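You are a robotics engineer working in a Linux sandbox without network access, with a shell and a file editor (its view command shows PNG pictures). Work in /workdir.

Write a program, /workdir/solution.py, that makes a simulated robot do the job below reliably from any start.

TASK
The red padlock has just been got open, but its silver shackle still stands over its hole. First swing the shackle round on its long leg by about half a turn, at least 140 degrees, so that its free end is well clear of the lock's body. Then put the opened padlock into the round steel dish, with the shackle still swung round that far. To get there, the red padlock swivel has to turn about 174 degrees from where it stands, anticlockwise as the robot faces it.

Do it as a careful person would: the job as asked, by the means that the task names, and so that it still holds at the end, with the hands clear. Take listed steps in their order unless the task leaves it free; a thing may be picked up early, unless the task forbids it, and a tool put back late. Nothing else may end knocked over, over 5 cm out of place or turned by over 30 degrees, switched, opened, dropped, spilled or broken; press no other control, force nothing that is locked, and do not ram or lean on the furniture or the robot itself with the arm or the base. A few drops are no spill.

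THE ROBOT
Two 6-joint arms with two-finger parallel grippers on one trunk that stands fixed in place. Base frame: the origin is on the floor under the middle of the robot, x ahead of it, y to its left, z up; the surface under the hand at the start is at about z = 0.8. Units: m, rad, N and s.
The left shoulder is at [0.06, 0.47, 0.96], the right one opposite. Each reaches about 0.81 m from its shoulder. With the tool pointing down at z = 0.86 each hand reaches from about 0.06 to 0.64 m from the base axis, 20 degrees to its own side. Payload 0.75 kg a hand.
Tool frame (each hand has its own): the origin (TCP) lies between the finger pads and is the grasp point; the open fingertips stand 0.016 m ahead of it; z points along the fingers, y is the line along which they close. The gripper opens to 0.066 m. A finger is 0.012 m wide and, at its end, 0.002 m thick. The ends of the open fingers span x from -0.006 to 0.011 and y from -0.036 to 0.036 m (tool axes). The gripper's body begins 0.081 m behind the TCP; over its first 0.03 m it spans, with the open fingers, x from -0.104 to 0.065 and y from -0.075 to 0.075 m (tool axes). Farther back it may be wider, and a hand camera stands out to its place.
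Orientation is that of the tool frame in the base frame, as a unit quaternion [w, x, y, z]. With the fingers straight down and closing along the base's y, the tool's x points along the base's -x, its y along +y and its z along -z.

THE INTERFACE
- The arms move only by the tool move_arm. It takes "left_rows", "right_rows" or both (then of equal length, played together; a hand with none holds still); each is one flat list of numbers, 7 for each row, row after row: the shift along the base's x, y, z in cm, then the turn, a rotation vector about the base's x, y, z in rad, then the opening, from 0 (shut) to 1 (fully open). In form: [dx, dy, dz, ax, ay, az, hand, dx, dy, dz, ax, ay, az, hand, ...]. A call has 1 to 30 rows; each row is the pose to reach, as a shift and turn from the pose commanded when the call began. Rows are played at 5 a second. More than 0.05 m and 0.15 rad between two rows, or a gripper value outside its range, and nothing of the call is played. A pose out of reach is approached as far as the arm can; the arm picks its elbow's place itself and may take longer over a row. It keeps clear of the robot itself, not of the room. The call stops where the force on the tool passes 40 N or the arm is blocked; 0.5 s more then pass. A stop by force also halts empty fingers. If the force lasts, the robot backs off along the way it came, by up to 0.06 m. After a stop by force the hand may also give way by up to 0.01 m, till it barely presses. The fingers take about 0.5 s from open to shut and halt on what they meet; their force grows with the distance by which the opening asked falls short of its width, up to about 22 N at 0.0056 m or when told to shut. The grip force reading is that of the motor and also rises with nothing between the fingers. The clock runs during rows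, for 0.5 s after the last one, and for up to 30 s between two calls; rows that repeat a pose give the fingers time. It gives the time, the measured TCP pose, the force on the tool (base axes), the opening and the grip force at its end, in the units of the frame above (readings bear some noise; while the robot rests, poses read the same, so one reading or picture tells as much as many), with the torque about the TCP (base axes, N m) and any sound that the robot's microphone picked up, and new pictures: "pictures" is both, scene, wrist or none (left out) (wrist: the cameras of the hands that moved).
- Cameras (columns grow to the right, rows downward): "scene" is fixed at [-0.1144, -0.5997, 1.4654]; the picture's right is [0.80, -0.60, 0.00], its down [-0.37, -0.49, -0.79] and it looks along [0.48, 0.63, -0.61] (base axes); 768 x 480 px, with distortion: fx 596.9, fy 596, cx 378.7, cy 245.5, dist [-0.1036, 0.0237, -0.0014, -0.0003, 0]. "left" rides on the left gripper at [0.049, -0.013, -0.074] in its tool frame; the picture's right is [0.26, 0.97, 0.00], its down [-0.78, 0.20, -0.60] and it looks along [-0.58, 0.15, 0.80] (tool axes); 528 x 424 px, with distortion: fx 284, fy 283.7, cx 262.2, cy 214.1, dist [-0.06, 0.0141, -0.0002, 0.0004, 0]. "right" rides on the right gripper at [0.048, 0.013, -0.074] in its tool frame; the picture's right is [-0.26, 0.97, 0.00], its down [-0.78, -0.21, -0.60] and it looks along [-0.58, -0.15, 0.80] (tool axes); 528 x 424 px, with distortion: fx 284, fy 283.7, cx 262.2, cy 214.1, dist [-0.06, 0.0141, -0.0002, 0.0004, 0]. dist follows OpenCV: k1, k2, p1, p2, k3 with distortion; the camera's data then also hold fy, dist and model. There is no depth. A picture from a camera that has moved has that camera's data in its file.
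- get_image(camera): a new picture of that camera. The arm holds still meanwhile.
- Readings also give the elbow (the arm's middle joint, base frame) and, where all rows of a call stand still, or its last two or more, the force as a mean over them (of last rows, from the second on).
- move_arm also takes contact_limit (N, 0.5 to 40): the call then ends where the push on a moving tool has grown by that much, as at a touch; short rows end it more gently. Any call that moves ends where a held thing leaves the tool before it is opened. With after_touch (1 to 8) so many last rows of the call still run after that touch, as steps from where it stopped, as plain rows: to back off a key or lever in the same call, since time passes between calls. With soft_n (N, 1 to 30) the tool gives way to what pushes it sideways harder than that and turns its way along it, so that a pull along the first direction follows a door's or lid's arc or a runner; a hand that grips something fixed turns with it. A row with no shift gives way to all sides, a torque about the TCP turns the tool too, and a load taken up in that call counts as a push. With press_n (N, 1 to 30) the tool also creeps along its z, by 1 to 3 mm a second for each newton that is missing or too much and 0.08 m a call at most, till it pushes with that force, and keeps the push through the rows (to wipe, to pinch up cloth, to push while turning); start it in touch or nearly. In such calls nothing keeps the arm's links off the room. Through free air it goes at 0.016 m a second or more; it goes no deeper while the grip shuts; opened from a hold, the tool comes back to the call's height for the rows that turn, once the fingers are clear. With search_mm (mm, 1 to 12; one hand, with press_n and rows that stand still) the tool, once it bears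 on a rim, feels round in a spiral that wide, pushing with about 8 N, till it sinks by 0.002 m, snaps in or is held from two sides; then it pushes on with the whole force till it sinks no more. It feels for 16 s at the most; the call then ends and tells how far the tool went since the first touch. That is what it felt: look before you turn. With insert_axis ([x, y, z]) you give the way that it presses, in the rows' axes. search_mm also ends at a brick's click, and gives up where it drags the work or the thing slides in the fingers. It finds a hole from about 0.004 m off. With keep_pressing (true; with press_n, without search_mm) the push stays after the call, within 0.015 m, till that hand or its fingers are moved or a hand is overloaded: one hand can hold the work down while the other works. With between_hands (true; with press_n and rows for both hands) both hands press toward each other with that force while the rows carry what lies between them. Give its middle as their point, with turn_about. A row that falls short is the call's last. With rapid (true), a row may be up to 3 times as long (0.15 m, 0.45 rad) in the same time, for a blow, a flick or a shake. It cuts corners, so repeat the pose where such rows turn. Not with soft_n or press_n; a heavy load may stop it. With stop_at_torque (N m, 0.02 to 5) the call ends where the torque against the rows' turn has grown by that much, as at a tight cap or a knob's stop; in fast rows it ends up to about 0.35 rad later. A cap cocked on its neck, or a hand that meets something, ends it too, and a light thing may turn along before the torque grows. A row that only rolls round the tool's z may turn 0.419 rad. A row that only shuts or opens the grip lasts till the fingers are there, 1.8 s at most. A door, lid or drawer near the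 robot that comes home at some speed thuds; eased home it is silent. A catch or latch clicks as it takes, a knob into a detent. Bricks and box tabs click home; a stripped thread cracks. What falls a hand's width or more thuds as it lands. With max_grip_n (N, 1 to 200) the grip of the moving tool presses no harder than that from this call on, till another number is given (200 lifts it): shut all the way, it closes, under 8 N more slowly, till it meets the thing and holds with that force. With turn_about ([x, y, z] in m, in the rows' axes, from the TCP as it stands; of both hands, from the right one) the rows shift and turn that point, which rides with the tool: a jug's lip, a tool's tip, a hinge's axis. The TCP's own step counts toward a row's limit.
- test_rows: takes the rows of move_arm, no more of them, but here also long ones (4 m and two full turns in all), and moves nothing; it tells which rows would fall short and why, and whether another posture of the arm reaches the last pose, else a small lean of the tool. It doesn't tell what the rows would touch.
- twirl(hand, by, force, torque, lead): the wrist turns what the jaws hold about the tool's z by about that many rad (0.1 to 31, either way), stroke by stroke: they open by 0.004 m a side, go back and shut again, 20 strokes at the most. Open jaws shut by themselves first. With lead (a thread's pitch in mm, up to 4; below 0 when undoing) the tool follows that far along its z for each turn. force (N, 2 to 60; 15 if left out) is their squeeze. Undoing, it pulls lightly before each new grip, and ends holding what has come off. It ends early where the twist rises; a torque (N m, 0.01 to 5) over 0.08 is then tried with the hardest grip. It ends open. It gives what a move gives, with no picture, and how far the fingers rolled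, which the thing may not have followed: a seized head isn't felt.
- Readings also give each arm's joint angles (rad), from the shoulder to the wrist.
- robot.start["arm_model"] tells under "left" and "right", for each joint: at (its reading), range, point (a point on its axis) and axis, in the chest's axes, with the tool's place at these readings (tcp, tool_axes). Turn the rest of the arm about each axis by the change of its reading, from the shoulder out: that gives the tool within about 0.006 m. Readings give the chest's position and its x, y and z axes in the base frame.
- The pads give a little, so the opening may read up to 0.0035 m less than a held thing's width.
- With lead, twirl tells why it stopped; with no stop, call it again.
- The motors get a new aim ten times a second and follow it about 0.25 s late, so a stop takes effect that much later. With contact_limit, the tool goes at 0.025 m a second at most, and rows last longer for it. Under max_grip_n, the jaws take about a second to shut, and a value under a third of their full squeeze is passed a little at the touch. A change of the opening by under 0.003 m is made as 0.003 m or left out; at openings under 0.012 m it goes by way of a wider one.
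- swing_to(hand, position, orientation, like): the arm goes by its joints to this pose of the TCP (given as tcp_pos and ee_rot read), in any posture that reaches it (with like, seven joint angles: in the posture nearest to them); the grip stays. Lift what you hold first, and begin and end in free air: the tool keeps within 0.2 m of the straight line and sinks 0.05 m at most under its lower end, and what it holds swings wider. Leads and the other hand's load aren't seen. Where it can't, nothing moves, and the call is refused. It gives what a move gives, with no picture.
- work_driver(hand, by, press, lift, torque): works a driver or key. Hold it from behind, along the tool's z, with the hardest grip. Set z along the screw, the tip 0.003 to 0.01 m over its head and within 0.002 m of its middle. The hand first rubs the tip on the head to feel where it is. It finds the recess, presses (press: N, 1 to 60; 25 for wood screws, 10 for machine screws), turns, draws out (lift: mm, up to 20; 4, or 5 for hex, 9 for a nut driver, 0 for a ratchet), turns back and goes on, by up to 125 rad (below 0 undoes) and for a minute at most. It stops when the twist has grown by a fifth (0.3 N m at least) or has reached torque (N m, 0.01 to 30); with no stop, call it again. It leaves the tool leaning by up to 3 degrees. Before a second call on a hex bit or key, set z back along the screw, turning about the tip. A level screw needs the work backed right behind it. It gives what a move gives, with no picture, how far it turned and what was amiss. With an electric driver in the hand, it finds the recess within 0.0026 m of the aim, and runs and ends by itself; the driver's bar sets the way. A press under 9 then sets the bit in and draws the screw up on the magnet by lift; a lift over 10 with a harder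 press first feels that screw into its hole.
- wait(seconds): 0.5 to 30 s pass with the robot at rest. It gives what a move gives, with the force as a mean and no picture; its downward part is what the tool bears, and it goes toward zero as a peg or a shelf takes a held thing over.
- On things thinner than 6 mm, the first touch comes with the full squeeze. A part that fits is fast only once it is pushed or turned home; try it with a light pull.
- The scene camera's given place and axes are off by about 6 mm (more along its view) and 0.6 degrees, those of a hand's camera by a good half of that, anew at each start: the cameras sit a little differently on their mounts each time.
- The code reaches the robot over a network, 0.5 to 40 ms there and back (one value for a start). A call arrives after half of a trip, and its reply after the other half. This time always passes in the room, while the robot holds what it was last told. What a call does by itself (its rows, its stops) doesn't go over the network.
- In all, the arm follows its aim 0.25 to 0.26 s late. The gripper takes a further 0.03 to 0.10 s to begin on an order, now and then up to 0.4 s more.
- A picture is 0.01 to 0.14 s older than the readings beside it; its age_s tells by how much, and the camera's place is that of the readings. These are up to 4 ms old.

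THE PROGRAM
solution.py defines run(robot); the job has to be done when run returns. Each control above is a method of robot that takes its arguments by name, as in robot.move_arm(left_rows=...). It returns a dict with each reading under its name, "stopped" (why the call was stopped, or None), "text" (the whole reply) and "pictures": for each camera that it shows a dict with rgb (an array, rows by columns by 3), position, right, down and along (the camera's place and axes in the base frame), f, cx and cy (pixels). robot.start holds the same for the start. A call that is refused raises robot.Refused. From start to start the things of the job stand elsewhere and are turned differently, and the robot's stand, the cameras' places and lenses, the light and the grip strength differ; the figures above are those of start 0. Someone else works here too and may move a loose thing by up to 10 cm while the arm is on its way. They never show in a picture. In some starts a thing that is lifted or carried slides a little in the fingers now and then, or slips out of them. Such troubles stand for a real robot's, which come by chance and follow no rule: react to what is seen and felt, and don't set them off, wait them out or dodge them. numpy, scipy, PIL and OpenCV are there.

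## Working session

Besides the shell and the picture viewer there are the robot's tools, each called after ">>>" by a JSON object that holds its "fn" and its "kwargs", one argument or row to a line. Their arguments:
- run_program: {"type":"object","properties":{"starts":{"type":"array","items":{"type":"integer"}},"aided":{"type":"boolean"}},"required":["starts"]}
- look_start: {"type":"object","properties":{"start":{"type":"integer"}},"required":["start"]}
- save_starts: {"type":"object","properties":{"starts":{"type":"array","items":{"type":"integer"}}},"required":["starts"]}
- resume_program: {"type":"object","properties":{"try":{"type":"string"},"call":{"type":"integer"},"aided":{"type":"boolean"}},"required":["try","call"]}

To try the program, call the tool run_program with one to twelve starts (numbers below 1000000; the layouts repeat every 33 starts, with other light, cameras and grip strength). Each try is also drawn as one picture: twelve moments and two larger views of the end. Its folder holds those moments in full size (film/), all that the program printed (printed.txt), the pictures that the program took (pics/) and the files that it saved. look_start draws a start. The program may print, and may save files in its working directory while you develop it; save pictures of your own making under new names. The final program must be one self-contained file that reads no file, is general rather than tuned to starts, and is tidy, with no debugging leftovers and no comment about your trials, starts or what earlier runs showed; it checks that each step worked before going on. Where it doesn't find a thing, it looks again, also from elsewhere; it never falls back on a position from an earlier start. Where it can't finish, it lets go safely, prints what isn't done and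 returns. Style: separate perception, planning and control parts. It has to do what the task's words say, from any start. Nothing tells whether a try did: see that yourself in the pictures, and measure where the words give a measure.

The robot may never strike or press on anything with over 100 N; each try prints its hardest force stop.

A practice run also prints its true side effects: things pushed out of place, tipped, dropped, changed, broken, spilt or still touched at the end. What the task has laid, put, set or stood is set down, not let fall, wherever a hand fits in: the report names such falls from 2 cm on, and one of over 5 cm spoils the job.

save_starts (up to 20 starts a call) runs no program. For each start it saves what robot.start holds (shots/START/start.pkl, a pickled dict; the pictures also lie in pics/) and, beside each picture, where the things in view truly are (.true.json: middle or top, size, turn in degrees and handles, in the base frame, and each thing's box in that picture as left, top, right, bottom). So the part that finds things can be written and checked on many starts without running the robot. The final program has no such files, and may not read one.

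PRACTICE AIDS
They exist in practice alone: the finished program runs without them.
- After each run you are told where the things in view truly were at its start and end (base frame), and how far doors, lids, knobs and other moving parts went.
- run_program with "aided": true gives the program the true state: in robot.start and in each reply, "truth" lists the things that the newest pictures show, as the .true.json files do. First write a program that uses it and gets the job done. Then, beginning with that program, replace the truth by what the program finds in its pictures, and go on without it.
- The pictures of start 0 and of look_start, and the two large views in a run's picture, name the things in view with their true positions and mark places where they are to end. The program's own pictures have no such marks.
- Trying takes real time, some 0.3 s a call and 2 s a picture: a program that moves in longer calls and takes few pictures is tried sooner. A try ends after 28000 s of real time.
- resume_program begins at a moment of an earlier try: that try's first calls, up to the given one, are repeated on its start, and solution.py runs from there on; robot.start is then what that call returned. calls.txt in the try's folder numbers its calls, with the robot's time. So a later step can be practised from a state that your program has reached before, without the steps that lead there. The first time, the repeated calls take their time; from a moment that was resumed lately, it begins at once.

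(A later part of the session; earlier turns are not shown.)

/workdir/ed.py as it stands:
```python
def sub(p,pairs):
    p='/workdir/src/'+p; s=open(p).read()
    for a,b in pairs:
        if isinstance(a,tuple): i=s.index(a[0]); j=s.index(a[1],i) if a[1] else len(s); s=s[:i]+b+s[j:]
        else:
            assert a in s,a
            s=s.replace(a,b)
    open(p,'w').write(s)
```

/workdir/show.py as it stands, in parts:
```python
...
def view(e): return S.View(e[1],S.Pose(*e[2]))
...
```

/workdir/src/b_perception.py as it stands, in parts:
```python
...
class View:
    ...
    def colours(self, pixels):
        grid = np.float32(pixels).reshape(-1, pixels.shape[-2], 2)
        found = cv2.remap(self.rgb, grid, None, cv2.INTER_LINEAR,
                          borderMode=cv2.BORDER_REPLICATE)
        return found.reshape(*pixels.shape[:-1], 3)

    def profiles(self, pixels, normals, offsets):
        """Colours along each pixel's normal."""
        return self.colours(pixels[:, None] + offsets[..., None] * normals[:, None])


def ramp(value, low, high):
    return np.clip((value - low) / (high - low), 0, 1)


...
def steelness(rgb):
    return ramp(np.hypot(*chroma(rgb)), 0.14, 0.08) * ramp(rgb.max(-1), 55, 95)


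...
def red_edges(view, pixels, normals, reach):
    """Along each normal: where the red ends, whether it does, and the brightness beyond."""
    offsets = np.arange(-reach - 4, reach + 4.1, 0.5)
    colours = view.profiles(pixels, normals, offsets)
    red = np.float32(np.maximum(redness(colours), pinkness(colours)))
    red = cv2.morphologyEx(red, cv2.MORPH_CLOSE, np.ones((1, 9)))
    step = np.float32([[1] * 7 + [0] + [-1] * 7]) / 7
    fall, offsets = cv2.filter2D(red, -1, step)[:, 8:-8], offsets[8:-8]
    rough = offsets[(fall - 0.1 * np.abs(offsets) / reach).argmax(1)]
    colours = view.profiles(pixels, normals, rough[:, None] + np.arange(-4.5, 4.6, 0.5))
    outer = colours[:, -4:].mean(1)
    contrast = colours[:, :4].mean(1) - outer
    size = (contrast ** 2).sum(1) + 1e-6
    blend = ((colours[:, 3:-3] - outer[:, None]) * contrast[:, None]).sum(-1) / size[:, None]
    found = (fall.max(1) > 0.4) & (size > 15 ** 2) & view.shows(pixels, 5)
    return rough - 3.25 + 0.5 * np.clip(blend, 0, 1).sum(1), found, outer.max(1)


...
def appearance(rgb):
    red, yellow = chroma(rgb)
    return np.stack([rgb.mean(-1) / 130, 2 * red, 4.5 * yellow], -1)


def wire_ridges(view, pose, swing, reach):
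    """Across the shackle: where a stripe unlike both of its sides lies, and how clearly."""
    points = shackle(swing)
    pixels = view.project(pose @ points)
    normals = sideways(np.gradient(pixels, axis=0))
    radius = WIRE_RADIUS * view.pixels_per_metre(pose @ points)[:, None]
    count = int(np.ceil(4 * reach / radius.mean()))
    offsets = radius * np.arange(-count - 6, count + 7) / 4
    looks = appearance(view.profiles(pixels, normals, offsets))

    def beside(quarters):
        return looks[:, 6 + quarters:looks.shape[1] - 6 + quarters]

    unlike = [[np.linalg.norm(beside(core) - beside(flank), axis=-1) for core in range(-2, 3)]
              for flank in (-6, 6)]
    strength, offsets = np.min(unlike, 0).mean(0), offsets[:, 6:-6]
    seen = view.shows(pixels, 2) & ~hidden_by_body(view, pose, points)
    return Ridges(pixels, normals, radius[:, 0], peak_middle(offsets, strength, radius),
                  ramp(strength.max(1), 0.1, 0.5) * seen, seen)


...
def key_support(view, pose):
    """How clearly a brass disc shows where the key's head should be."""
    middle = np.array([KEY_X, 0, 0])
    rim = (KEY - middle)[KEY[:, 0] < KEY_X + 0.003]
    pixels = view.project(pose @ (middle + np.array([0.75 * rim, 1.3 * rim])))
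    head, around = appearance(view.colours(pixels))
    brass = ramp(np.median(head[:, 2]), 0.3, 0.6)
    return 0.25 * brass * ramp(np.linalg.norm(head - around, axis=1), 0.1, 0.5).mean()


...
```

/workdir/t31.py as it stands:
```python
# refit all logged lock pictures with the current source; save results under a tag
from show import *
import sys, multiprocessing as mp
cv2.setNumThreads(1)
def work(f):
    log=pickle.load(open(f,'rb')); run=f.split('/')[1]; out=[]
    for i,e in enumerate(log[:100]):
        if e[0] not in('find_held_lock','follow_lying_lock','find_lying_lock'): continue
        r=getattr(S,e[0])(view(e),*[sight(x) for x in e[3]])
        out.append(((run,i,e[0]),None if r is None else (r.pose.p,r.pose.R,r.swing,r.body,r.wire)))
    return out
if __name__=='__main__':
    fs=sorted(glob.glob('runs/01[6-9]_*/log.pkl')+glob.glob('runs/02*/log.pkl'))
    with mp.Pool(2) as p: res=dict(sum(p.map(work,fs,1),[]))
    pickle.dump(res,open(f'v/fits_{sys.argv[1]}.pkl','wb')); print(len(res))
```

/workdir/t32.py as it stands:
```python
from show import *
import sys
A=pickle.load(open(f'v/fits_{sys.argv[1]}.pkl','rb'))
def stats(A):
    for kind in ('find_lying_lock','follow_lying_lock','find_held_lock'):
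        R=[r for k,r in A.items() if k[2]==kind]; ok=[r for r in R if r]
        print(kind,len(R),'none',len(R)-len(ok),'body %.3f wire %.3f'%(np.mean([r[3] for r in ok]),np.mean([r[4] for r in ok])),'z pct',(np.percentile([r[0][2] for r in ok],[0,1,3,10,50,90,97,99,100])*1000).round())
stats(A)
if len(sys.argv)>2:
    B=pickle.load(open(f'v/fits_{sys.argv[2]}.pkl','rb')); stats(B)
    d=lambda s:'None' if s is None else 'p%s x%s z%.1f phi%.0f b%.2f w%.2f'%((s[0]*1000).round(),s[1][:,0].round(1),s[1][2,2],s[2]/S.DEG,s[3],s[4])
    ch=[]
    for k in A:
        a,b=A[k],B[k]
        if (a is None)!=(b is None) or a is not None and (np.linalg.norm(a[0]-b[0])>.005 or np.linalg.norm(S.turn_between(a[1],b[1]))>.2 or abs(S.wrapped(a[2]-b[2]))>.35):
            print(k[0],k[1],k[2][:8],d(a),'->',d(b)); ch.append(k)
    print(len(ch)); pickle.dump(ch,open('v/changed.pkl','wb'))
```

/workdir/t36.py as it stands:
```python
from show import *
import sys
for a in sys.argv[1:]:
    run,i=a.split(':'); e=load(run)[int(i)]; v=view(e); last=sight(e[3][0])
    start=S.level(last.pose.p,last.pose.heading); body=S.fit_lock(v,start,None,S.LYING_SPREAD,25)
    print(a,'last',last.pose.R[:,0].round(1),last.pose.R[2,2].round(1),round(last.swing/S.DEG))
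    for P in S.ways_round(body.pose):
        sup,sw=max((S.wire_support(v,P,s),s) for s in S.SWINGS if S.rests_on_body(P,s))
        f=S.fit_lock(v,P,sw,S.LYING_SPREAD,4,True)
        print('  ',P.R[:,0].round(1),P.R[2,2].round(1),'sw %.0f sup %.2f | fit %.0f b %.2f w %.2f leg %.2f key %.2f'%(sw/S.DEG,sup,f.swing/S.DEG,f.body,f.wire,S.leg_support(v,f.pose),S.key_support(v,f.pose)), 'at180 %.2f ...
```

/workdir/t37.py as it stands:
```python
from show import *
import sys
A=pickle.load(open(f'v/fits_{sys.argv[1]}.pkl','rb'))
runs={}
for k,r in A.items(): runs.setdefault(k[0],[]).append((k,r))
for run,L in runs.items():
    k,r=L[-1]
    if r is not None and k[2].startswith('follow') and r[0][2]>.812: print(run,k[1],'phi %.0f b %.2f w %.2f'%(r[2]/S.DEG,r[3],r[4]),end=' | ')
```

```bash
cd /workdir && cat > /tmp/e4.py <<'EOF'
import sys; sys.path.insert(0, '/workdir')
from ed import sub
sub('b_perception.py', [
('''    looks = appearance(view.profiles(pixels, normals, offsets))
''', '''    colours = view.profiles(pixels, normals, offsets)
    looks = appearance(colours)
    looks *= 1 + steelness(colours[:, [0, -1], None]).min(1, keepdims=True)  # steel is smooth
'''),
("    return 0.25 * brass * ramp(", "    return 0.4 * brass * ramp("),
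])
EOF
python /tmp/e4.py; python t36.py 019_start73:37 027_start37:49 027_start37:78 017_start27:17 024_start219:28 024_start222:31; export OMP_NUM_THREADS=1 OPENBLAS_NUM_THREADS=1; python t31.py steel && python t32.py pink steel | cut -c1-210; python t37.py steel
```

```text
019_start73:37 last [-0. -1.  0.] 1.0 65
   [-0. -1.  0.] 1.0 sw -4 sup 0.17 | fit 2 b 0.77 w 0.17 leg 0.01 key 0.00 at180 -0.04
   [-0. -1.  0.] -1.0 sw -52 sup 0.31 | fit -53 b 0.77 w 0.31 leg -0.01 key 0.00 at180 0.05
   [ 0.  1. -0.] 1.0 sw -172 sup 0.63 | fit -168 b 0.77 w 0.62 leg 0.00 key 0.40 at180 0.63
   [ 0.  1. -0.] -1.0 sw 4 sup 0.08 | fit 13 b 0.77 w 0.07 leg 0.00 key 0.40 at180 -0.24
027_start37:49 last [0.9 0.5 0.1] 1.0 141
   [0.9 0.5 0. ] 1.0 sw 132 sup 0.56 | fit 138 b 0.63 w 0.56 leg 0.00 key 0.40 at180 0.41
   [0.9 0.5 0. ] -1.0 sw 20 sup 0.43 | fit 26 b 0.56 w 0.38 leg 0.00 key 0.34 at180 0.08
   [-0.9 -0.5 -0. ] 1.0 sw 20 sup 0.57 | fit 17 b 0.59 w 0.56 leg 0.03 key 0.00 at180 0.15
   [-0.9 -0.5 -0. ] -1.0 sw -36 sup 0.60 | fit -26 b 0.59 w 0.54 leg -0.03 key 0.00 at180 0.29
027_start37:78 last [0.9 0.5 0.1] 1.0 145
   [0.9 0.5 0. ] 1.0 sw 12 sup 0.54 | fit 9 b 0.73 w 0.54 leg 0.00 key 0.40 at180 0.41
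   [0.9 0.5 0. ] -1.0 sw -12 sup 0.56 | fit -8 b 0.74 w 0.53 leg 0.00 key 0.40 at180 0.09
   [-0.9 -0.5 -0. ] 1.0 sw 20 sup 0.29 | fit 9 b 0.73 w 0.28 leg 0.02 key 0.00 at180 -0.18
   [-0.9 -0.5 -0. ] -1.0 sw -100 sup 0.66 | fit -93 b 0.71 w 0.44 leg -0.01 key 0.00 at180 0.26
017_start27:17 last [ 0.9 -0.4  0. ] 1.0 165
   [ 0.9 -0.4 -0. ] 1.0 sw 156 sup 0.18 | fit 148 b 0.69 w 0.15 leg 0.13 key 0.25 at180 0.15
   [ 0.9 -0.4 -0. ] -1.0 sw -28 sup -0.00 | fit -29 b 0.69 w -0.00 leg -0.13 key 0.25 at180 -0.12
   [-0.9  0.4  0. ] 1.0 sw 12 sup 0.24 | fit 6 b 0.69 w 0.22 leg 0.00 key 0.00 at180 -0.00
   [-0.9  0.4  0. ] -1.0 sw -156 sup 0.32 | fit -169 b 0.71 w 0.32 leg 0.00 key 0.00 at180 0.23
024_start219:28 last [ 0.9 -0.4  0. ] 1.0 168
   [ 0.9 -0.4  0. ] 1.0 sw 172 sup 0.59 | fit 177 b 0.76 w 0.57 leg 0.20 key 0.40 at180 0.57
   [ 0.9 -0.4  0. ] -1.0 sw 20 sup 0.04 | fit 26 b 0.76 w 0.05 leg -0.20 key 0.40 at180 -0.29
   [-0.9  0.4 -0. ] 1.0 sw -4 sup 0.18 | fit -2 b 0.76 w 0.18 leg 0.00 key 0.00 at180 0.07
   [-0.9  0.4 -0. ] -1.0 sw 164 sup 0.40 | fit 159 b 0.76 w 0.39 leg 0.00 key 0.00 at180 0.23
024_start222:31 last [-0.9  0.4 -0. ] 1.0 158
   [-0.9  0.4  0. ] 1.0 sw 100 sup 0.36 | fit 96 b 0.73 w 0.33 leg 0.20 key 0.40 at180 0.27
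   [-0.9  0.4  0. ] -1.0 sw -28 sup 0.27 | fit -22 b 0.76 w 0.25 leg -0.20 key 0.40 at180 -0.09
   [ 0.9 -0.4 -0. ] 1.0 sw -20 sup -0.04 | fit -25 b 0.76 w -0.03 leg 0.00 key 0.00 at180 -0.20
   [ 0.9 -0.4 -0. ] -1.0 sw -164 sup 0.10 | fit -154 b 0.76 w 0.04 leg 0.00 key 0.00 at180 -0.04
1290
find_lying_lock 208 none 6 body 0.736 wire 0.645 z pct [754. 756. 759. 771. 808. 823. 825. 827. 829.]
follow_lying_lock 789 none 0 body 0.714 wire 0.748 z pct [794. 800. 801. 802. 807. 821. 823. 825. 827.]
find_held_lock 293 none 0 body 0.659 wire 0.755 z pct [ 7.  8.  9.  9. 10. 12. 13. 14. 17.]
find_lying_lock 208 none 5 body 0.733 wire 0.745 z pct [757. 761. 766. 773. 808. 823. 825. 828. 830.]
follow_lying_lock 789 none 0 body 0.714 wire 0.823 z pct [794. 800. 801. 802. 807. 821. 823. 825. 827.]
find_held_lock 293 none 0 body 0.659 wire 0.787 z pct [ 7.  9.  9.  9. 10. 12. 13. 14. 17.]
018_start50 37 follow_l p[ 378. -366.  820.] x[-0.4 -0.9 -0. ] z1.0 phi169 b0.76 w0.15 -> p[ 378. -366.  820.] x[-0.4 -0.9 -0. ] z1.0 phi-165 b0.76 w0.63
018_start64 18 find_lyi p[ 386. -101.  758.] x[ 1.  -0.2 -0. ] z0.9 phi156 b0.54 w0.08 -> p[ 380. -102.  769.] x[-0.  -1.  -0.1] z-1.0 phi-126 b0.54 w0.13
018_start64 21 find_lyi p[ 386. -100.  756.] x[ 1.  -0.1 -0. ] z0.9 phi160 b0.56 w0.01 -> p[ 377. -102.  773.] x[-0.  -1.  -0.1] z-1.0 phi-143 b0.56 w0.13
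018_start64 27 find_lyi p[386. -99. 754.] x[ 1.  -0.1 -0. ] z0.9 phi160 b0.56 w0.00 -> p[ 375. -102.  774.] x[-0.  -1.  -0.1] z-1.0 phi-138 b0.54 w0.17
018_start64 30 find_lyi None -> p[ 377. -102.  773.] x[-0.  -1.  -0.1] z-1.0 phi-136 b0.47 w0.14
018_start64 36 find_lyi p[387. -99. 755.] x[ 1.  -0.2 -0. ] z0.9 phi160 b0.51 w0.08 -> p[ 384. -100.  761.] x[ 1.  -0.2 -0. ] z0.9 phi-163 b0.64 w0.22
018_start64 39 find_lyi p[ 378. -104.  771.] x[ 1.  -0.3 -0. ] z0.9 phi139 b0.59 w0.21 -> p[ 379. -103.  769.] x[ 1.  -0.3 -0. ] z0.9 phi-177 b0.59 w0.22
018_start64 42 find_lyi p[ 385. -100.  757.] x[ 1.  -0.2 -0. ] z0.9 phi158 b0.53 w0.04 -> p[ 383. -101.  761.] x[ 1.  -0.2 -0. ] z0.9 phi-163 b0.57 w0.20
018_start64 45 find_lyi p[ 385. -101.  759.] x[ 1.  -0.2 -0. ] z0.9 phi158 b0.60 w0.14 -> p[ 383. -101.  762.] x[ 1.  -0.2  0. ] z0.9 phi-160 b0.63 w0.20
018_start64 51 find_lyi p[ 382. -102.  764.] x[ 1.  -0.2  0. ] z0.9 phi152 b0.64 w0.16 -> p[ 382. -102.  764.] x[ 1.  -0.2  0. ] z0.9 phi-166 b0.63 w0.19
018_start64 54 find_lyi p[ 384. -101.  760.] x[ 1.  -0.2 -0. ] z0.9 phi158 b0.49 w0.06 -> p[ 383. -101.  762.] x[ 1.  -0.2 -0. ] z0.9 phi-162 b0.56 w0.13
019_start70 46 follow_l p[401.  10. 808.] x[ 0. -1.  0.] z-0.1 phi-15 b0.60 w0.20 -> p[401.  12. 806.] x[-0.  1. -0.] z0.0 phi80 b0.56 w0.32
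019_start70 72 follow_l p[401.  12. 807.] x[ 0. -1.  0.] z-0.0 phi-16 b0.57 w0.28 -> p[401.  12. 807.] x[-0.  1. -0.] z0.0 phi82 b0.54 w0.34
019_start73 20 follow_l p[ 369. -195.  816.] x[ 1. -0. -0.] z1.0 phi148 b0.70 w0.03 -> p[ 369. -195.  816.] x[-1.  0.  0.] z1.0 phi27 b0.70 w0.62
019_start73 34 follow_l p[ 363. -204.  821.] x[ 0.   1.  -0.1] z1.0 phi155 b0.67 w0.50 -> p[ 363. -204.  821.] x[ 0.   1.  -0.1] z1.0 phi-178 b0.66 w0.63
019_start73 35 find_lyi p[ 355. -210.  812.] x[-0. -1.  0.] z1.0 phi65 b0.67 w0.13 -> p[ 355. -209.  812.] x[-0. -1.  0.] z1.0 phi-159 b0.64 w0.45
019_start73 37 follow_l p[ 360. -205.  816.] x[-0. -1.  0.] z1.0 phi68 b0.77 w0.11 -> p[ 360. -205.  816.] x[ 0.  1. -0.] z1.0 phi-168 b0.77 w0.62
019_start73 38 follow_l p[ 358. -202.  816.] x[ 0.   1.  -0.1] z1.0 phi160 b0.77 w0.13 -> p[ 358. -202.  816.] x[ 0.   1.  -0.1] z1.0 phi-170 b0.77 w0.39
019_start73 47 find_hel p[3. 0. 7.] x[ 0.8 -0.  -0.6] z-0.8 phi46 b0.47 w0.25 -> p[ 3. -0.  7.] x[-0.8  0.   0.6] z-0.8 phi170 b0.47 w0.22
019_start73 77 follow_l p[ 362. -191.  817.] x[ 1. -0. -0.] z1.0 phi90 b0.70 w0.09 -> p[ 362. -191.  817.] x[-1.  0. -0.] z1.0 phi-23 b0.67 w0.56
019_start73 94 follow_l p[ 364. -193.  817.] x[ 1. -0. -0.] z1.0 phi90 b0.70 w0.13 -> p[ 364. -193.  817.] x[-1.  0.  0.] z1.0 phi26 b0.70 w0.56
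019_start76 27 follow_l p[ 341. -332.  825.] x[-1.   0.1  0. ] z1.0 phi27 b0.49 w0.13 -> p[ 341. -332.  826.] x[ 1.  -0.1 -0. ] z1.0 phi154 b0.53 w0.21
019_start76 44 follow_l p[ 340. -329.  826.] x[ 0.9 -0.4  0. ] z1.0 phi160 b0.81 w0.44 -> p[ 340. -329.  826.] x[ 0.9 -0.4  0. ] z1.0 phi-148 b0.81 w0.92
019_start76 58 follow_l p[ 337. -321.  822.] x[ 0.9 -0.4  0. ] z1.0 phi152 b0.76 w0.42 -> p[ 337. -321.  822.] x[ 0.9 -0.4  0. ] z1.0 phi174 b0.76 w0.89
019_start76 80 find_lyi p[ 349. -321.  827.] x[ 0.9 -0.4 -0. ] z1.0 phi153 b0.74 w0.46 -> p[ 349. -322.  828.] x[ 0.9 -0.3 -0. ] z1.0 phi177 b0.71 w0.93
019_start76 97 find_lyi p[ 353. -311.  827.] x[ 0.9 -0.4  0. ] z1.0 phi157 b0.73 w0.56 -> p[ 353. -312.  828.] x[ 0.9 -0.4 -0. ] z1.0 phi-176 b0.70 w1.03
019_start82 37 follow_l p[ 332. -230.  820.] x[-0.   1.  -0.1] z1.0 phi-175 b0.66 w0.28 -> p[ 332. -230.  820.] x[-0.   1.  -0.1] z1.0 phi154 b0.66 w0.78
019_start82 38 find_lyi p[ 332. -230.  821.] x[-0. -1. -0.] z1.0 phi76 b0.67 w0.25 -> p[ 332. -230.  821.] x[0. 1. 0.] z1.0 phi-178 b0.66 w0.61
019_start82 40 follow_l p[ 333. -229.  822.] x[-0.  1.  0.] z1.0 phi127 b0.81 w0.10 -> p[ 333. -229.  822.] x[0. 1. 0.] z1.0 phi160 b0.81 w0.63
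019_start82 41 follow_l p[ 332. -229.  821.] x[-0.   1.   0.1] z1.0 phi125 b0.77 w0.16 -> p[ 332. -229.  821.] x[-0.   1.   0.1] z1.0 phi157 b0.77 w0.49
019_start82 42 follow_l p[ 333. -229.  821.] x[-0.  1. -0.] z1.0 phi126 b0.76 w0.18 -> p[ 333. -229.  821.] x[-0.  1. -0.] z1.0 phi161 b0.76 w0.62
019_start83 28 follow_l p[ 331. -283.  817.] x[ 0.9 -0.4  0. ] z1.0 phi108 b0.77 w0.26 -> p[ 331. -283.  817.] x[ 0.9 -0.4  0.1] z1.0 phi144 b0.77 w0.63
019_start83 96 follow_l p[ 332. -269.  817.] x[ 0.9 -0.4  0. ] z1.0 phi113 b0.86 w0.33 -> p[ 332. -269.  817.] x[ 0.9 -0.4  0. ] z1.0 phi155 b0.86 w0.73
024_start234 26 find_hel p[ 0. -0. 11.] x[ 1.   0.1 -0.2] z-1.0 phi173 b0.74 w0.29 -> p[ 0. -0. 11.] x[ 1.   0.1 -0.2] z-1.0 phi27 b0.74 w0.80
027_start37 28 find_lyi p[ 308. -158.  815.] x[0.9 0.5 0. ] z1.0 phi125 b0.53 w0.26 -> p[ 307. -158.  814.] x[0.9 0.5 0. ] z1.0 phi34 b0.53 w0.39
027_start37 37 follow_l p[ 308. -155.  820.] x[-0.9 -0.5 -0. ] z-1.0 phi-79 b0.57 w0.50 -> p[ 308. -155.  821.] x[0.9 0.5 0. ] z1.0 phi140 b0.56 w0.52
027_start37 40 find_lyi p[ 321. -155.  799.] x[-0.9 -0.4  0.2] z1.0 phi143 b0.70 w0.56 -> p[ 320. -153.  801.] x[ 0.9  0.5 -0.1] z1.0 phi112 b0.71 w0.73
027_start37 42 follow_l p[ 309. -155.  820.] x[-0.9 -0.5 -0.1] z1.0 phi142 b0.84 w0.28 -> p[ 309. -155.  820.] x[0.9 0.5 0.1] z1.0 phi141 b0.80 w0.71
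027_start37 57 find_lyi p[ 324. -157.  797.] x[-0.9 -0.4  0.2] z1.0 phi144 b0.77 w0.50 -> p[ 322. -155.  799.] x[ 0.9  0.5 -0.1] z1.0 phi109 b0.77 w0.71
027_start37 59 follow_l p[ 308. -156.  821.] x[-0.8 -0.5 -0.1] z1.0 phi148 b0.60 w0.14 -> p[ 308. -156.  821.] x[0.8 0.5 0. ] z1.0 phi-38 b0.57 w0.54
027_start37 66 follow_l p[ 307. -155.  820.] x[-0.9 -0.5 -0. ] z1.0 phi17 b0.56 w0.49 -> p[ 308. -155.  820.] x[0.9 0.5 0. ] z1.0 phi138 b0.59 w0.53
027_start37 69 find_lyi p[ 310. -148.  812.] x[0.9 0.5 0.1] z-1.0 phi-146 b0.60 w0.24 -> p[ 311. -147.  810.] x[0.9 0.5 0. ] z-1.0 phi14 b0.56 w0.70
027_start37 78 follow_l p[ 314. -163.  820.] x[-0.9 -0.5 -0.1] z-1.0 phi-90 b0.73 w0.40 -> p[ 314. -162.  820.] x[0.9 0.5 0.1] z1.0 phi153 b0.76 w0.42
027_start40 31 follow_l p[ 370. -162.  820.] x[ 1. -0. -0.] z-1.0 phi176 b0.47 w0.49 -> p[ 371. -162.  815.] x[ 1.  -0.   0.1] z1.0 phi147 b0.49 w0.92
027_start40 37 follow_l p[ 375. -161.  810.] x[ 1. -0. -0.] z-1.0 phi-177 b0.40 w0.49 -> p[ 376. -161.  809.] x[ 1. -0. -0.] z1.0 phi179 b0.41 w0.86
027_start40 38 follow_l p[ 372. -159.  813.] x[ 1. -0.  0.] z-1.0 phi-171 b0.40 w0.39 -> p[ 372. -159.  813.] x[ 1. -0.  0.] z1.0 phi-178 b0.40 w0.69
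027_start40 43 follow_l p[ 372. -159.  818.] x[1.  0.  0.1] z1.0 phi145 b0.73 w0.42 -> p[ 372. -159.  817.] x[1.  0.  0.1] z1.0 phi-170 b0.71 w0.84
027_start40 46 find_lyi p[ 376. -159.  821.] x[1. 0. 0.] z1.0 phi145 b0.73 w0.46 -> p[ 376. -159.  821.] x[ 1. -0.  0.] z1.0 phi-165 b0.73 w0.76
027_start40 49 follow_l p[ 373. -159.  812.] x[ 1. -0.  0.] z-1.0 phi-171 b0.41 w0.34 -> p[ 372. -159.  814.] x[ 1.  -0.   0.1] z1.0 phi150 b0.37 w0.67
027_start40 55 follow_l p[ 374. -165.  818.] x[ 1.  -0.   0.1] z1.0 phi150 b0.56 w0.31 -> p[ 374. -165.  817.] x[ 1.  -0.   0.1] z1.0 phi173 b0.53 w0.70
027_start40 58 find_lyi p[ 371. -168.  815.] x[ 1. -0.  0.] z1.0 phi-150 b0.77 w0.44 -> p[ 371. -168.  815.] x[ 1. -0.  0.] z1.0 phi159 b0.77 w0.60
027_start40 60 follow_l p[ 375. -169.  817.] x[ 1.  -0.   0.1] z1.0 phi153 b0.67 w0.47 -> p[ 375. -169.  817.] x[ 1.  -0.   0.1] z1.0 phi-157 b0.67 w0.90
027_start40 64 find_lyi p[ 377. -172.  820.] x[ 1. -0.  0.] z-1.0 phi-145 b0.79 w0.28 -> p[ 377. -172.  821.] x[ 1. -0.  0.] z1.0 phi105 b0.79 w0.47
027_start57 62 find_lyi p[ 363. -322.  822.] x[ 1.  -0.1 -0. ] z-1.0 phi-71 b0.71 w0.39 -> p[ 364. -321.  824.] x[ 1.  -0.1 -0.1] z1.0 phi150 b0.71 w0.79
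027_start57 83 follow_l p[ 367. -319.  820.] x[ 1.  -0.1 -0. ] z1.0 phi175 b0.71 w0.43 -> p[ 367. -319.  820.] x[ 1.  -0.1 -0. ] z1.0 phi153 b0.70 w0.84
027_start57 86 find_lyi p[ 366. -322.  823.] x[ 1.  -0.1 -0. ] z-1.0 phi-68 b0.70 w0.43 -> p[ 366. -322.  823.] x[ 1.  -0.1 -0. ] z1.0 phi143 b0.71 w0.85
027_start64 20 find_lyi p[368. -96. 826.] x[ 1.   0.2 -0. ] z1.0 phi129 b0.53 w0.55 -> p[368. -96. 826.] x[ 1.   0.2 -0. ] z1.0 phi167 b0.53 w0.89
027_start64 22 follow_l p[364. -97. 826.] x[-1.  -0.2  0. ] z-1.0 phi-53 b0.60 w0.65 -> p[364. -97. 827.] x[1.  0.2 0. ] z1.0 phi145 b0.54 w0.79
027_start64 28 follow_l p[370. -99. 815.] x[1.  0.2 0.1] z1.0 phi126 b0.63 w0.38 -> p[370. -99. 814.] x[1.  0.2 0.1] z1.0 phi169 b0.61 w0.86
027_start64 33 follow_l p[ 370. -101.  822.] x[1.  0.2 0.1] z-1.0 phi-171 b0.67 w0.17 -> p[ 371. -101.  821.] x[1.  0.2 0.1] z1.0 phi153 b0.67 w0.77
027_start64 37 find_lyi p[ 370. -107.  824.] x[1.  0.2 0. ] z1.0 phi137 b0.83 w0.20 -> p[ 370. -107.  824.] x[1.  0.2 0. ] z1.0 phi-164 b0.83 w0.78
027_start64 49 find_hel p[ 8. -0.  9.] x[ 1.   0.  -0.2] z-1.0 phi173 b0.44 w0.54 -> p[ 7. -0.  9.] x[ 1.   0.  -0.3] z-1.0 phi107 b0.46 w0.54
028_start64 23 follow_l p[432. -40. 808.] x[-0.5 -0.8  0.3] z0.9 phi172 b0.60 w0.61 -> p[431. -41. 809.] x[-0.5 -0.8  0.3] z0.9 phi-162 b0.63 w0.90
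028_start64 32 follow_l p[434. -36. 806.] x[-0.5 -0.8  0.3] z0.9 phi114 b0.71 w0.29 -> p[434. -37. 807.] x[-0.5 -0.8  0.3] z0.9 phi174 b0.70 w0.71
029_start37 29 find_lyi p[ 309. -156.  813.] x[ 1.   0.3 -0. ] z1.0 phi112 b0.47 w0.25 -> p[ 309. -156.  812.] x[ 1.   0.3 -0. ] z1.0 phi29 b0.47 w0.36
029_start37 33 follow_l p[ 307. -155.  817.] x[0.9 0.3 0. ] z1.0 phi95 b0.53 w0.35 -> p[ 307. -155.  817.] x[0.9 0.3 0. ] z1.0 phi168 b0.54 w0.62
029_start37 34 follow_l p[ 306. -154.  818.] x[0.9 0.3 0. ] z1.0 phi171 b0.47 w0.42 -> p[ 306. -155.  818.] x[ 0.9  0.3 -0. ] z1.0 phi132 b0.49 w0.63
029_start37 35 follow_l p[ 307. -153.  819.] x[0.9 0.3 0. ] z1.0 phi161 b0.47 w0.30 -> p[ 307. -153.  818.] x[ 0.9  0.3 -0. ] z1.0 phi141 b0.46 w0.64
029_start57 55 follow_l p[ 347. -335.  822.] x[ 0.7  0.8 -0. ] z1.0 phi-170 b0.90 w0.77 -> p[ 347. -335.  821.] x[ 0.6  0.8 -0. ] z1.0 phi159 b0.87 w0.85
029_start64 23 follow_l p[ 390. -123.  819.] x[-1.  0.  0.] z1.0 phi177 b0.76 w0.47 -> p[ 390. -123.  819.] x[-1.  0.  0.] z1.0 phi154 b0.77 w0.82
029_start64 44 find_lyi p[ 369. -150.  815.] x[-0.4  0.9  0.1] z1.0 phi79 b0.86 w0.37 -> p[ 369. -151.  815.] x[-0.4  0.9  0.1] z1.0 phi169 b0.87 w0.86
029_start64 54 follow_l p[ 363. -144.  821.] x[-0.4  0.9  0. ] z1.0 phi-173 b0.70 w0.79 -> p[ 363. -144.  821.] x[-0.4  0.9  0. ] z1.0 phi159 b0.70 w1.03
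029_start64 58 find_lyi p[ 365. -146.  821.] x[-0.4  0.9  0.1] z1.0 phi180 b0.89 w0.16 -> p[ 365. -146.  822.] x[-0.4  0.9  0.1] z1.0 phi71 b0.84 w0.63
029_start64 80 follow_l p[ 366. -148.  822.] x[-0.4  0.9 -0. ] z1.0 phi-172 b0.64 w0.07 -> p[ 366. -148.  822.] x[-0.4  0.9 -0. ] z-1.0 phi-103 b0.64 w0.27
029_start64 81 follow_l p[ 367. -151.  820.] x[-0.4  0.9  0.1] z1.0 phi111 b0.56 w0.26 -> p[ 367. -151.  820.] x[-0.4  0.9  0.1] z1.0 phi133 b0.56 w0.37
029_start64 90 find_lyi p[ 367. -142.  823.] x[-0.4  0.9  0.1] z1.0 phi176 b0.79 w0.34 -> p[ 367. -142.  823.] x[-0.4  0.9  0.1] z1.0 phi-161 b0.79 w0.75
76
017_start27 17 phi 148 b 0.69 w 0.15 | 017_start57 16 phi -171 b 0.87 w 0.85 | 017_start60 24 phi 156 b 0.69 w 0.62 | 017_start61 23 phi 175 b 0.74 w 0.96 | 017_start62 29 phi -165 b 0.71 w 0.75 | 017_start93 21 phi -177 b 0.73 w 0.38 | 018_start40 30 phi -167 b 0.80 w 0.32 | 018_start43 32 phi -157 b 0.64 w 0.72 | 018_start49 30 phi 170 b 0.76 w 0.80 | 018_start50 37 phi -165 b 0.76 w 0.63 | 019_start70 96 phi 15 b 0.71 w 0.36 | 019_start76 99 phi -150 b 0.73 w 0.95 | 019_start83 99 phi 102 b 0.70 w 0.24 | 024_start202 30 phi 174 b 0.79 w 0.98 | 024_start219 28 phi 177 b 0.76 w 0.57 | 024_start222 31 phi 152 b 0.77 w 0.31 | 024_start231 46 phi 176 b 0.73 w 0.83 | 024_start234 28 phi 172 b 0.80 w 0.72 | 024_start244 28 phi -180 b 0.73 w 0.75 | 024_start257 28 phi 165 b 0.73 w 0.92 | 024_start97 22 phi 169 b 0.77 w 0.86 | 026_start70 37 phi 171 b 0.64 w 0.73 | 027_start40 79 phi 177 b 0.79 w 0.64 | 027_start64 58 phi 172 b 0.81 w 0.77 | 028_start37 38 phi -168 b 0.77 w 0.65 | 028_start43 48 phi 177 b 0.77 w 0.70 | 028_start49 46 phi 170 b 0.56 w 0.73 | 028_start50 43 phi -169 b 0.77 w 0.46 | 028_start60 70 phi 162 b 0.69 w 0.77 | 028_start64 59 phi 154 b 0.64 w 0.67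 | 029_start37 54 phi 151 b 0.71 w 0.63 | 029_start40 30 phi 177 b 0.73 w 0.51 | 029_start49 57 phi 162 b 0.66 w 0.89 | 029_start50 43 phi 173 b 0.79 w 0.62 | 029_start57 62 phi -173 b 0.89 w 0.64 | 
```

```bash
cd /workdir && ls && wc -l src/*.py && cat build.sh && cat src/e_job.py
```

```text
__pycache__
build.sh
col.py
ctl0.py
dev_015.py
devtools.py
ed.py
errs.py
exp2.py
exp4.py
exp_lib.py
fingercal.py
good_014.py
good_024.py
id1.py
kin.py
mont.py
pics
redo.py
runs
shots
show.py
solution.py
src
start0
summ.py
t1.py
t10.py
t11.py
t12.py
t13.py
t14.py
t15.py
t16.py
t17.py
t18.py
t19.py
t2.py
t20.py
t21.py
t22.py
t23.py
t24.py
t25.py
t26.py
t27.py
t28.py
t29.py
t3.py
t30.py
t31.py
t32.py
t33.py
t34.py
t35.py
t36.py
t37.py
t4.py
t5.py
t6.py
t7.py
t8.py
t9.py
tips.py
v
vis0.py
  141 src/a_geometry.py
  530 src/b_perception.py
  363 src/c_planning.py
  217 src/d_control.py
  322 src/e_job.py
   86 src/z_dev.py
   13 src/zz_drop.py
   26 src/zz_part.py
   22 src/zz_resume.py
 1720 total
#!/bin/sh
cd /workdir; cat src/[a-e]_*.py > solution.py
[ "$1" = dev ] && cat src/z_dev.py >> solution.py
python -m py_compile solution.py
# ----------------------------------------------------------------------------------------
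# The job
# ----------------------------------------------------------------------------------------

ROUNDS, STROKES = 16, 4
NO_DISH = np.array([9.0, 9.0, BENCH_Z])


class Job:
    """swung: the shackle was pushed round; laid: the lock was set down in the dish.

    Either is taken back as soon as a picture shows otherwise.
    """

    def __init__(self, robot):
        self.robot, readings = robot, dict(robot.start)
        self.hands = {side: Hand(robot, side, readings) for side in SIDES}
        self.arms = {side: hand.arm for side, hand in self.hands.items()}
        self.views = [View(picture) for picture in robot.start['pictures'].values()]
        self.dish, self.looks = NO_DISH, []
        self.swung = self.laid = self.confirmed = False

    # Looking

    def scene(self):
        self.views.append(View(self.robot.get_image(camera='scene')['pictures']['scene']))
        return self.views[-1]

    def park(self, side):
        hand = self.hands[side]
        if np.linalg.norm(hand.pose.p - parked(side).p) > 0.03:
            hand.travel(parked(side), self.dish)

    def park_both(self):
        for side in SIDES:
            self.park(side)

    def overviews(self):
        """Views of the bench, from more and more places."""
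        yield self.scene()
        self.park_both()
        yield self.scene()
        for side, pose in lookouts():
            self.park(OTHER[side])
            self.hands[side].travel(pose, self.dish)
            self.views.append(self.hands[side].look())
            yield self.views[-1]

    def find_dish(self):
        for view in self.overviews():
            dish = find_dish(view)
            if dish is not None:
                self.dish = dish
                return
        raise Setback('the dish is nowhere to be seen')

    def check_dish(self, view, guess=None, least=0.9):
        """Note where the dish stands by now, if the view shows it."""
        dish = find_dish(view, guess, least)
        if dish is not None:
            self.dish = dish

    def find_lock(self):
        """Look closely at red things; from new directions for as long as no grasp comes of it."""
        for overview in self.overviews():
            for place in red_places(overview)[:2]:
                tools = {side: hand.pose for side, hand in self.hands.items()}
                plan = plan_look(self.arms, tools, place, self.looks)
                if plan is NO_PLAN:
                    continue
                hand = self.take_turn(plan.side, WIDE_GAP)
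                hand.travel(plan.pose, self.dish)
                self.looks.append(plan.pose)
                self.views.append(hand.look())
                lock = find_lying_lock(self.views[-1])
                if lock and apart(lock.pose.p, self.dish) < CLEAR_OF_DISH:
                    self.check_dish(self.views[-1], self.dish, 0.6)
                if lock:
                    return lock
        raise Setback('the red padlock is nowhere to be seen')

    def take_turn(self, side, gap):
        self.park(OTHER[side])
        self.hands[side].set_gap(gap)
        return self.hands[side]

    def spots(self):
        return free_spots(self.views, self.dish)

    # Picking up

    def free(self, lock):
        """Move a lock that can't be grasped as it lies with the shut fingertips."""
        plan = plan_freeing(self.arms, lock, self.dish)
        if plan is NO_PLAN:
            raise Setback('no hand can get at the lock')
        _, way = freeing_stroke(lock, self.dish)
        hand = self.take_turn(plan.side, WIDE_GAP)
        hand.travel(plan.pose.shifted(lock.pose.p).backed(LOOK_DISTANCE), self.dish)
        lock = self.follow_lock(hand, lock, 0.04)
        hand.go(plan.pose.shifted(lock.pose.p).backed(0.05))
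        lock = self.follow_lock(hand, lock)
        tool = plan.pose.shifted(lock.pose.p)
        hand.set_gap(0)
        hand.settle(tool.backed(0.02), SLOW)
        for shift in (0, way):
            hand.go(tool.shifted(shift), SLOW, touching=True)

    def pick(self, lock, plan):
        """Take the lock by its sides; gives the hand that has it."""
        hand = self.take_turn(plan.side, plan.gap)
        hand.travel((grasp_frame(lock.pose) @ plan.pose).backed(LOOK_DISTANCE), self.dish)
        lock = self.follow_lock(hand, lock, 0.04)
        for attempt in range(3):
            for distance in (0.045, 0.022):
                hand.go((grasp_frame(lock.pose) @ plan.pose).backed(distance))
                lock = self.follow_lock(hand, lock)
            hand.settle((grasp_frame(lock.pose) @ plan.pose).backed(0.02), SLOW)
            for press in (0.002, 0.004):
                hand.go((grasp_frame(lock.pose) @ plan.pose).raised(-press), SLOW, touching=True)
                lock = self.follow_lock(hand, lock)
                between = lock._replace(pose=hand.pose.inverse() @ lock.pose)
                if is_between_pads(between, 0.001 * attempt + press / 4):
                    return self.lift(hand, between)
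        raise Setback("the fingers don't get round the lock")

    def follow_lock(self, hand, last, allowed=0.018):
        """The lock from closer by; which way round its body lies doesn't matter to the fingers."""
        lock = follow_lying_lock(hand.look(), last)
        if lock and np.linalg.norm(lock.pose.p - last.pose.p) < allowed:
            for pose in ways_round(lock.pose):
                if abs(wrapped(pose.heading - last.pose.heading)) < 20 * DEG:
                    return lock._replace(pose=pose)
        raise Setback('the lock is not where it was')

    def lift(self, hand, between):
        self.laid = False
        hand.set_gap(0)
        if not hand.grips_lock():
            hand.set_gap(NARROW_GAP)
            raise Setback('the fingers missed the lock')
        hand.held, self.looks = between, []
        hand.go(hand.pose.raised(0.02), SLOW)
        hand.look_at_held()
        return hand

    # Swinging

    def swing(self, holder):
        """Push the held lock's shackle round, if the way it is held allows that."""
        self.check_dish(self.scene())
        plan = plan_station(self.arms, holder.side, holder.held, self.dish, self.spots())
        if plan is NO_PLAN:
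            return
        pusher = self.hands[OTHER[holder.side]]
        pusher.set_gap(0)
        holder.travel(plan.pose, self.dish)
        end = SWING_AIM - PUSH_LEAD
        for stroke in range(STROKES + 1):
            before = holder.look_at_held()
            if not (is_firm(holder.held) and frees_shackle(holder.held)):
                break
            view, pose = self.face_lock(holder, pusher)
            holder.held = holder.held._replace(swing=find_swing(view, pose, holder.held.swing))
            self.swung = is_swung(holder.held)
            if self.swung or stroke == STROKES:
                break
            short = SWING_AIM - unwound(holder.held.swing)
            if stroke and short < 45 * DEG:
                end = min(end + 0.8 * short, SWING_AIM)
            start = min(unwound(holder.held.swing) - 60 * DEG, -70 * DEG)
            self.push(pusher, self.line_up(holder, before, pusher, view, pose, start), start, end)
        self.park(pusher.side)

    def face_lock(self, holder, pusher):
        """Look at the lock's end; gives the view and the lock's pose as the pusher reads it."""
        pose = holder.pose @ holder.held.pose
        if np.linalg.norm(pusher.pose.p - pose.p) > 0.15:
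            pusher.travel(pusher_facing(pose, pusher.mount).backed(0.04), self.dish)
        for _ in range(2):
            pusher.go(pusher_facing(pose, pusher.mount))
            view = pusher.look()
            pose = find_end_face(view, pose)
            if not pose:
                raise Setback("the pushing hand doesn't see the lock's end")
        return view, pose

    def line_up(self, holder, before, pusher, view, pose, angle):
        """Bring the shut fingers beside the shackle; gives the lock's pose as they read it.

        The two arms' readings disagree. The pusher's view tells in which direction the
        lock lies, and the holder's camera how far the fingertips have come since before.
        """
        ray = pose.R.T @ (pose.p - view.pose.p) / np.linalg.norm(pose.p - view.pose.p)
        camera = holder.held.pose.inverse() @ holder.mount
        pusher.settle(pusher_on_arc(pose, PUSH_STANDOFF - 0.01, angle))
        for x in PUSH_X - np.array([0.003, 0.012, 0.021]):
            pusher.settle(pusher_on_arc(pose, x, angle), SLOW, 0.003)
            shift = find_fingertips(before.carried_by(camera), holder.look().carried_by(camera),
                                    pose.inverse() @ pusher.pose, ray)
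            if shift is not None:
                return pose @ Pose(-shift)
        return pose

    def push(self, pusher, pose, start, end):
        """One stroke of the shut fingers round the long leg; it ends where they are held up."""
        pusher.settle(pusher_on_arc(pose, PUSH_X, start), SLOW, 0.003)
        angles = np.linspace(start, end, int((end - start) / (5 * DEG)) + 1)[1:]
        for part in np.array_split(angles, int(np.ceil(len(angles) / 9))):
            path = [pusher_on_arc(pose, PUSH_X, angle) for angle in part]
            pusher.follow(path)
            if np.linalg.norm(pusher.pose.p - path[-1].p) > 0.01:
                break
        pusher.go(pusher_on_arc(pose, PUSH_STANDOFF + 0.01, part[-1] - 15 * DEG), SLOW)

    # Laying down

    def lay_in_dish(self, hand):
        """Gives the lock as it lies there, or None if this hand doesn't reach the dish."""
        self.check_dish(self.scene())
        for _ in range(4):
            plan = plan_placing(hand.arm, hand.held, self.dish)
            if plan is NO_PLAN:
                return None
            hand.travel(plan.pose.raised(DISH_DEPTH + 0.016), self.dish)
            dish = find_dish(hand.look_at_held(), self.dish, 0.33)
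            if dish is None:
                dish = find_dish(self.scene(), self.dish, 0.75)
            if dish is None:
                raise Setback('the dish is not where it was')
            moved, self.dish = np.linalg.norm(dish - self.dish), dish
            if moved < 0.025:
                lock = hand.pose @ hand.held.pose
                plan = plan_touchdown(hand.arm, hand.held, dish, lock.heading, dish, SWUNG_MIDDLE)
                if plan.cost < np.inf:
                    lock = self.lay_down(hand, plan.pose)
                    self.laid = True
                    return lock
        return None

    def lay_aside(self, hand):
        """Lay the lock on the bench, ready for a better grasp."""
        plan = plan_relay(self.arms, hand.side, hand.held, self.swung, self.dish, self.spots())
        if plan is NO_PLAN:
            raise Setback('there is no room to lay the lock down')
        hand.travel(plan.pose.raised(0.025), self.dish)
        return self.lay_down(hand, plan.pose)

    def lay_down(self, hand, tool):
        hand.settle(tool.raised(hand.pose.p[2] - tool.p[2]), SLOW, 0.003)
        hand.go(tool.raised(0.012), SLOW)
        hand.go(tool.raised(-0.003), SLOW, touching=True)
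        lock = hand.held._replace(pose=hand.pose @ hand.held.pose)
        hand.set_gap(NARROW_GAP)
        hand.go(tool.backed(0.06), SLOW)
        return follow_lying_lock(hand.look(), lock)

    # The whole

    def advance(self, lock):
        """Take the lock once and get as far as that grasp allows; gives how it lies, if seen."""
        plan = GraspChooser(self.arms, self.swung, self.dish, self.spots()).grasp_for(lock.pose)
        if plan is NO_PLAN:
            self.free(lock)
            return None
        hand = self.pick(lock, plan)
        if is_firm(hand.held) and not self.swung:
            self.swing(hand)
        if is_firm(hand.held) and self.swung:
            lock = self.lay_in_dish(hand)
        return self.lay_aside(hand) if hand.held else lock

    def let_go(self):
        """Lay down what is held, and take the hands off the bench into good postures."""
        for hand in sorted(self.hands.values(), key=lambda hand: bool(hand.held)):
            if hand.held and hand.grips_lock():
                self.park(OTHER[hand.side])
                self.lay_aside(hand)
            if hand.pose.p[2] < BENCH_Z + 0.12:
                hand.release(self.dish)
                hand.go(hand.pose.backed(0.06).raised(0.02), SLOW, touching=hand.astray)
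            if hand.astray:
                hand.regain_posture()

    def finish(self):
        lock = None
        for _ in range(ROUNDS):
            try:
                if not lock:
                    self.let_go()
                    self.find_dish()
                    lock = self.find_lock()
                if self.laid:
                    self.park_both()
                    self.check_dish(self.scene())
                self.swung = self.swung and is_swung(lock, SWING_LEAST)
                self.laid = self.laid and is_in_dish(lock, self.dish)
                self.confirmed = self.swung and self.laid
                if self.confirmed:
                    break
                lock = self.advance(lock)
            except Setback as setback:
                print(f'Looking again, as {setback}.')
                lock = None
        self.let_go()
        self.park_both()

    def report(self):
        if self.confirmed:
            return 'Done: the opened padlock lies in the dish.'
        steps = {'swinging the shackle round': self.swung, 'laying the lock in the dish': self.laid,
                 'checking the result': self.confirmed}
        return 'Not done: ' + ', '.join(step for step, done in steps.items() if not done) + '.'


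def run(robot):
    job = Job(robot)
    try:
        job.finish()
    except Setback as setback:
        print(f'Stopping, as {setback}.')
    print(job.report())
```

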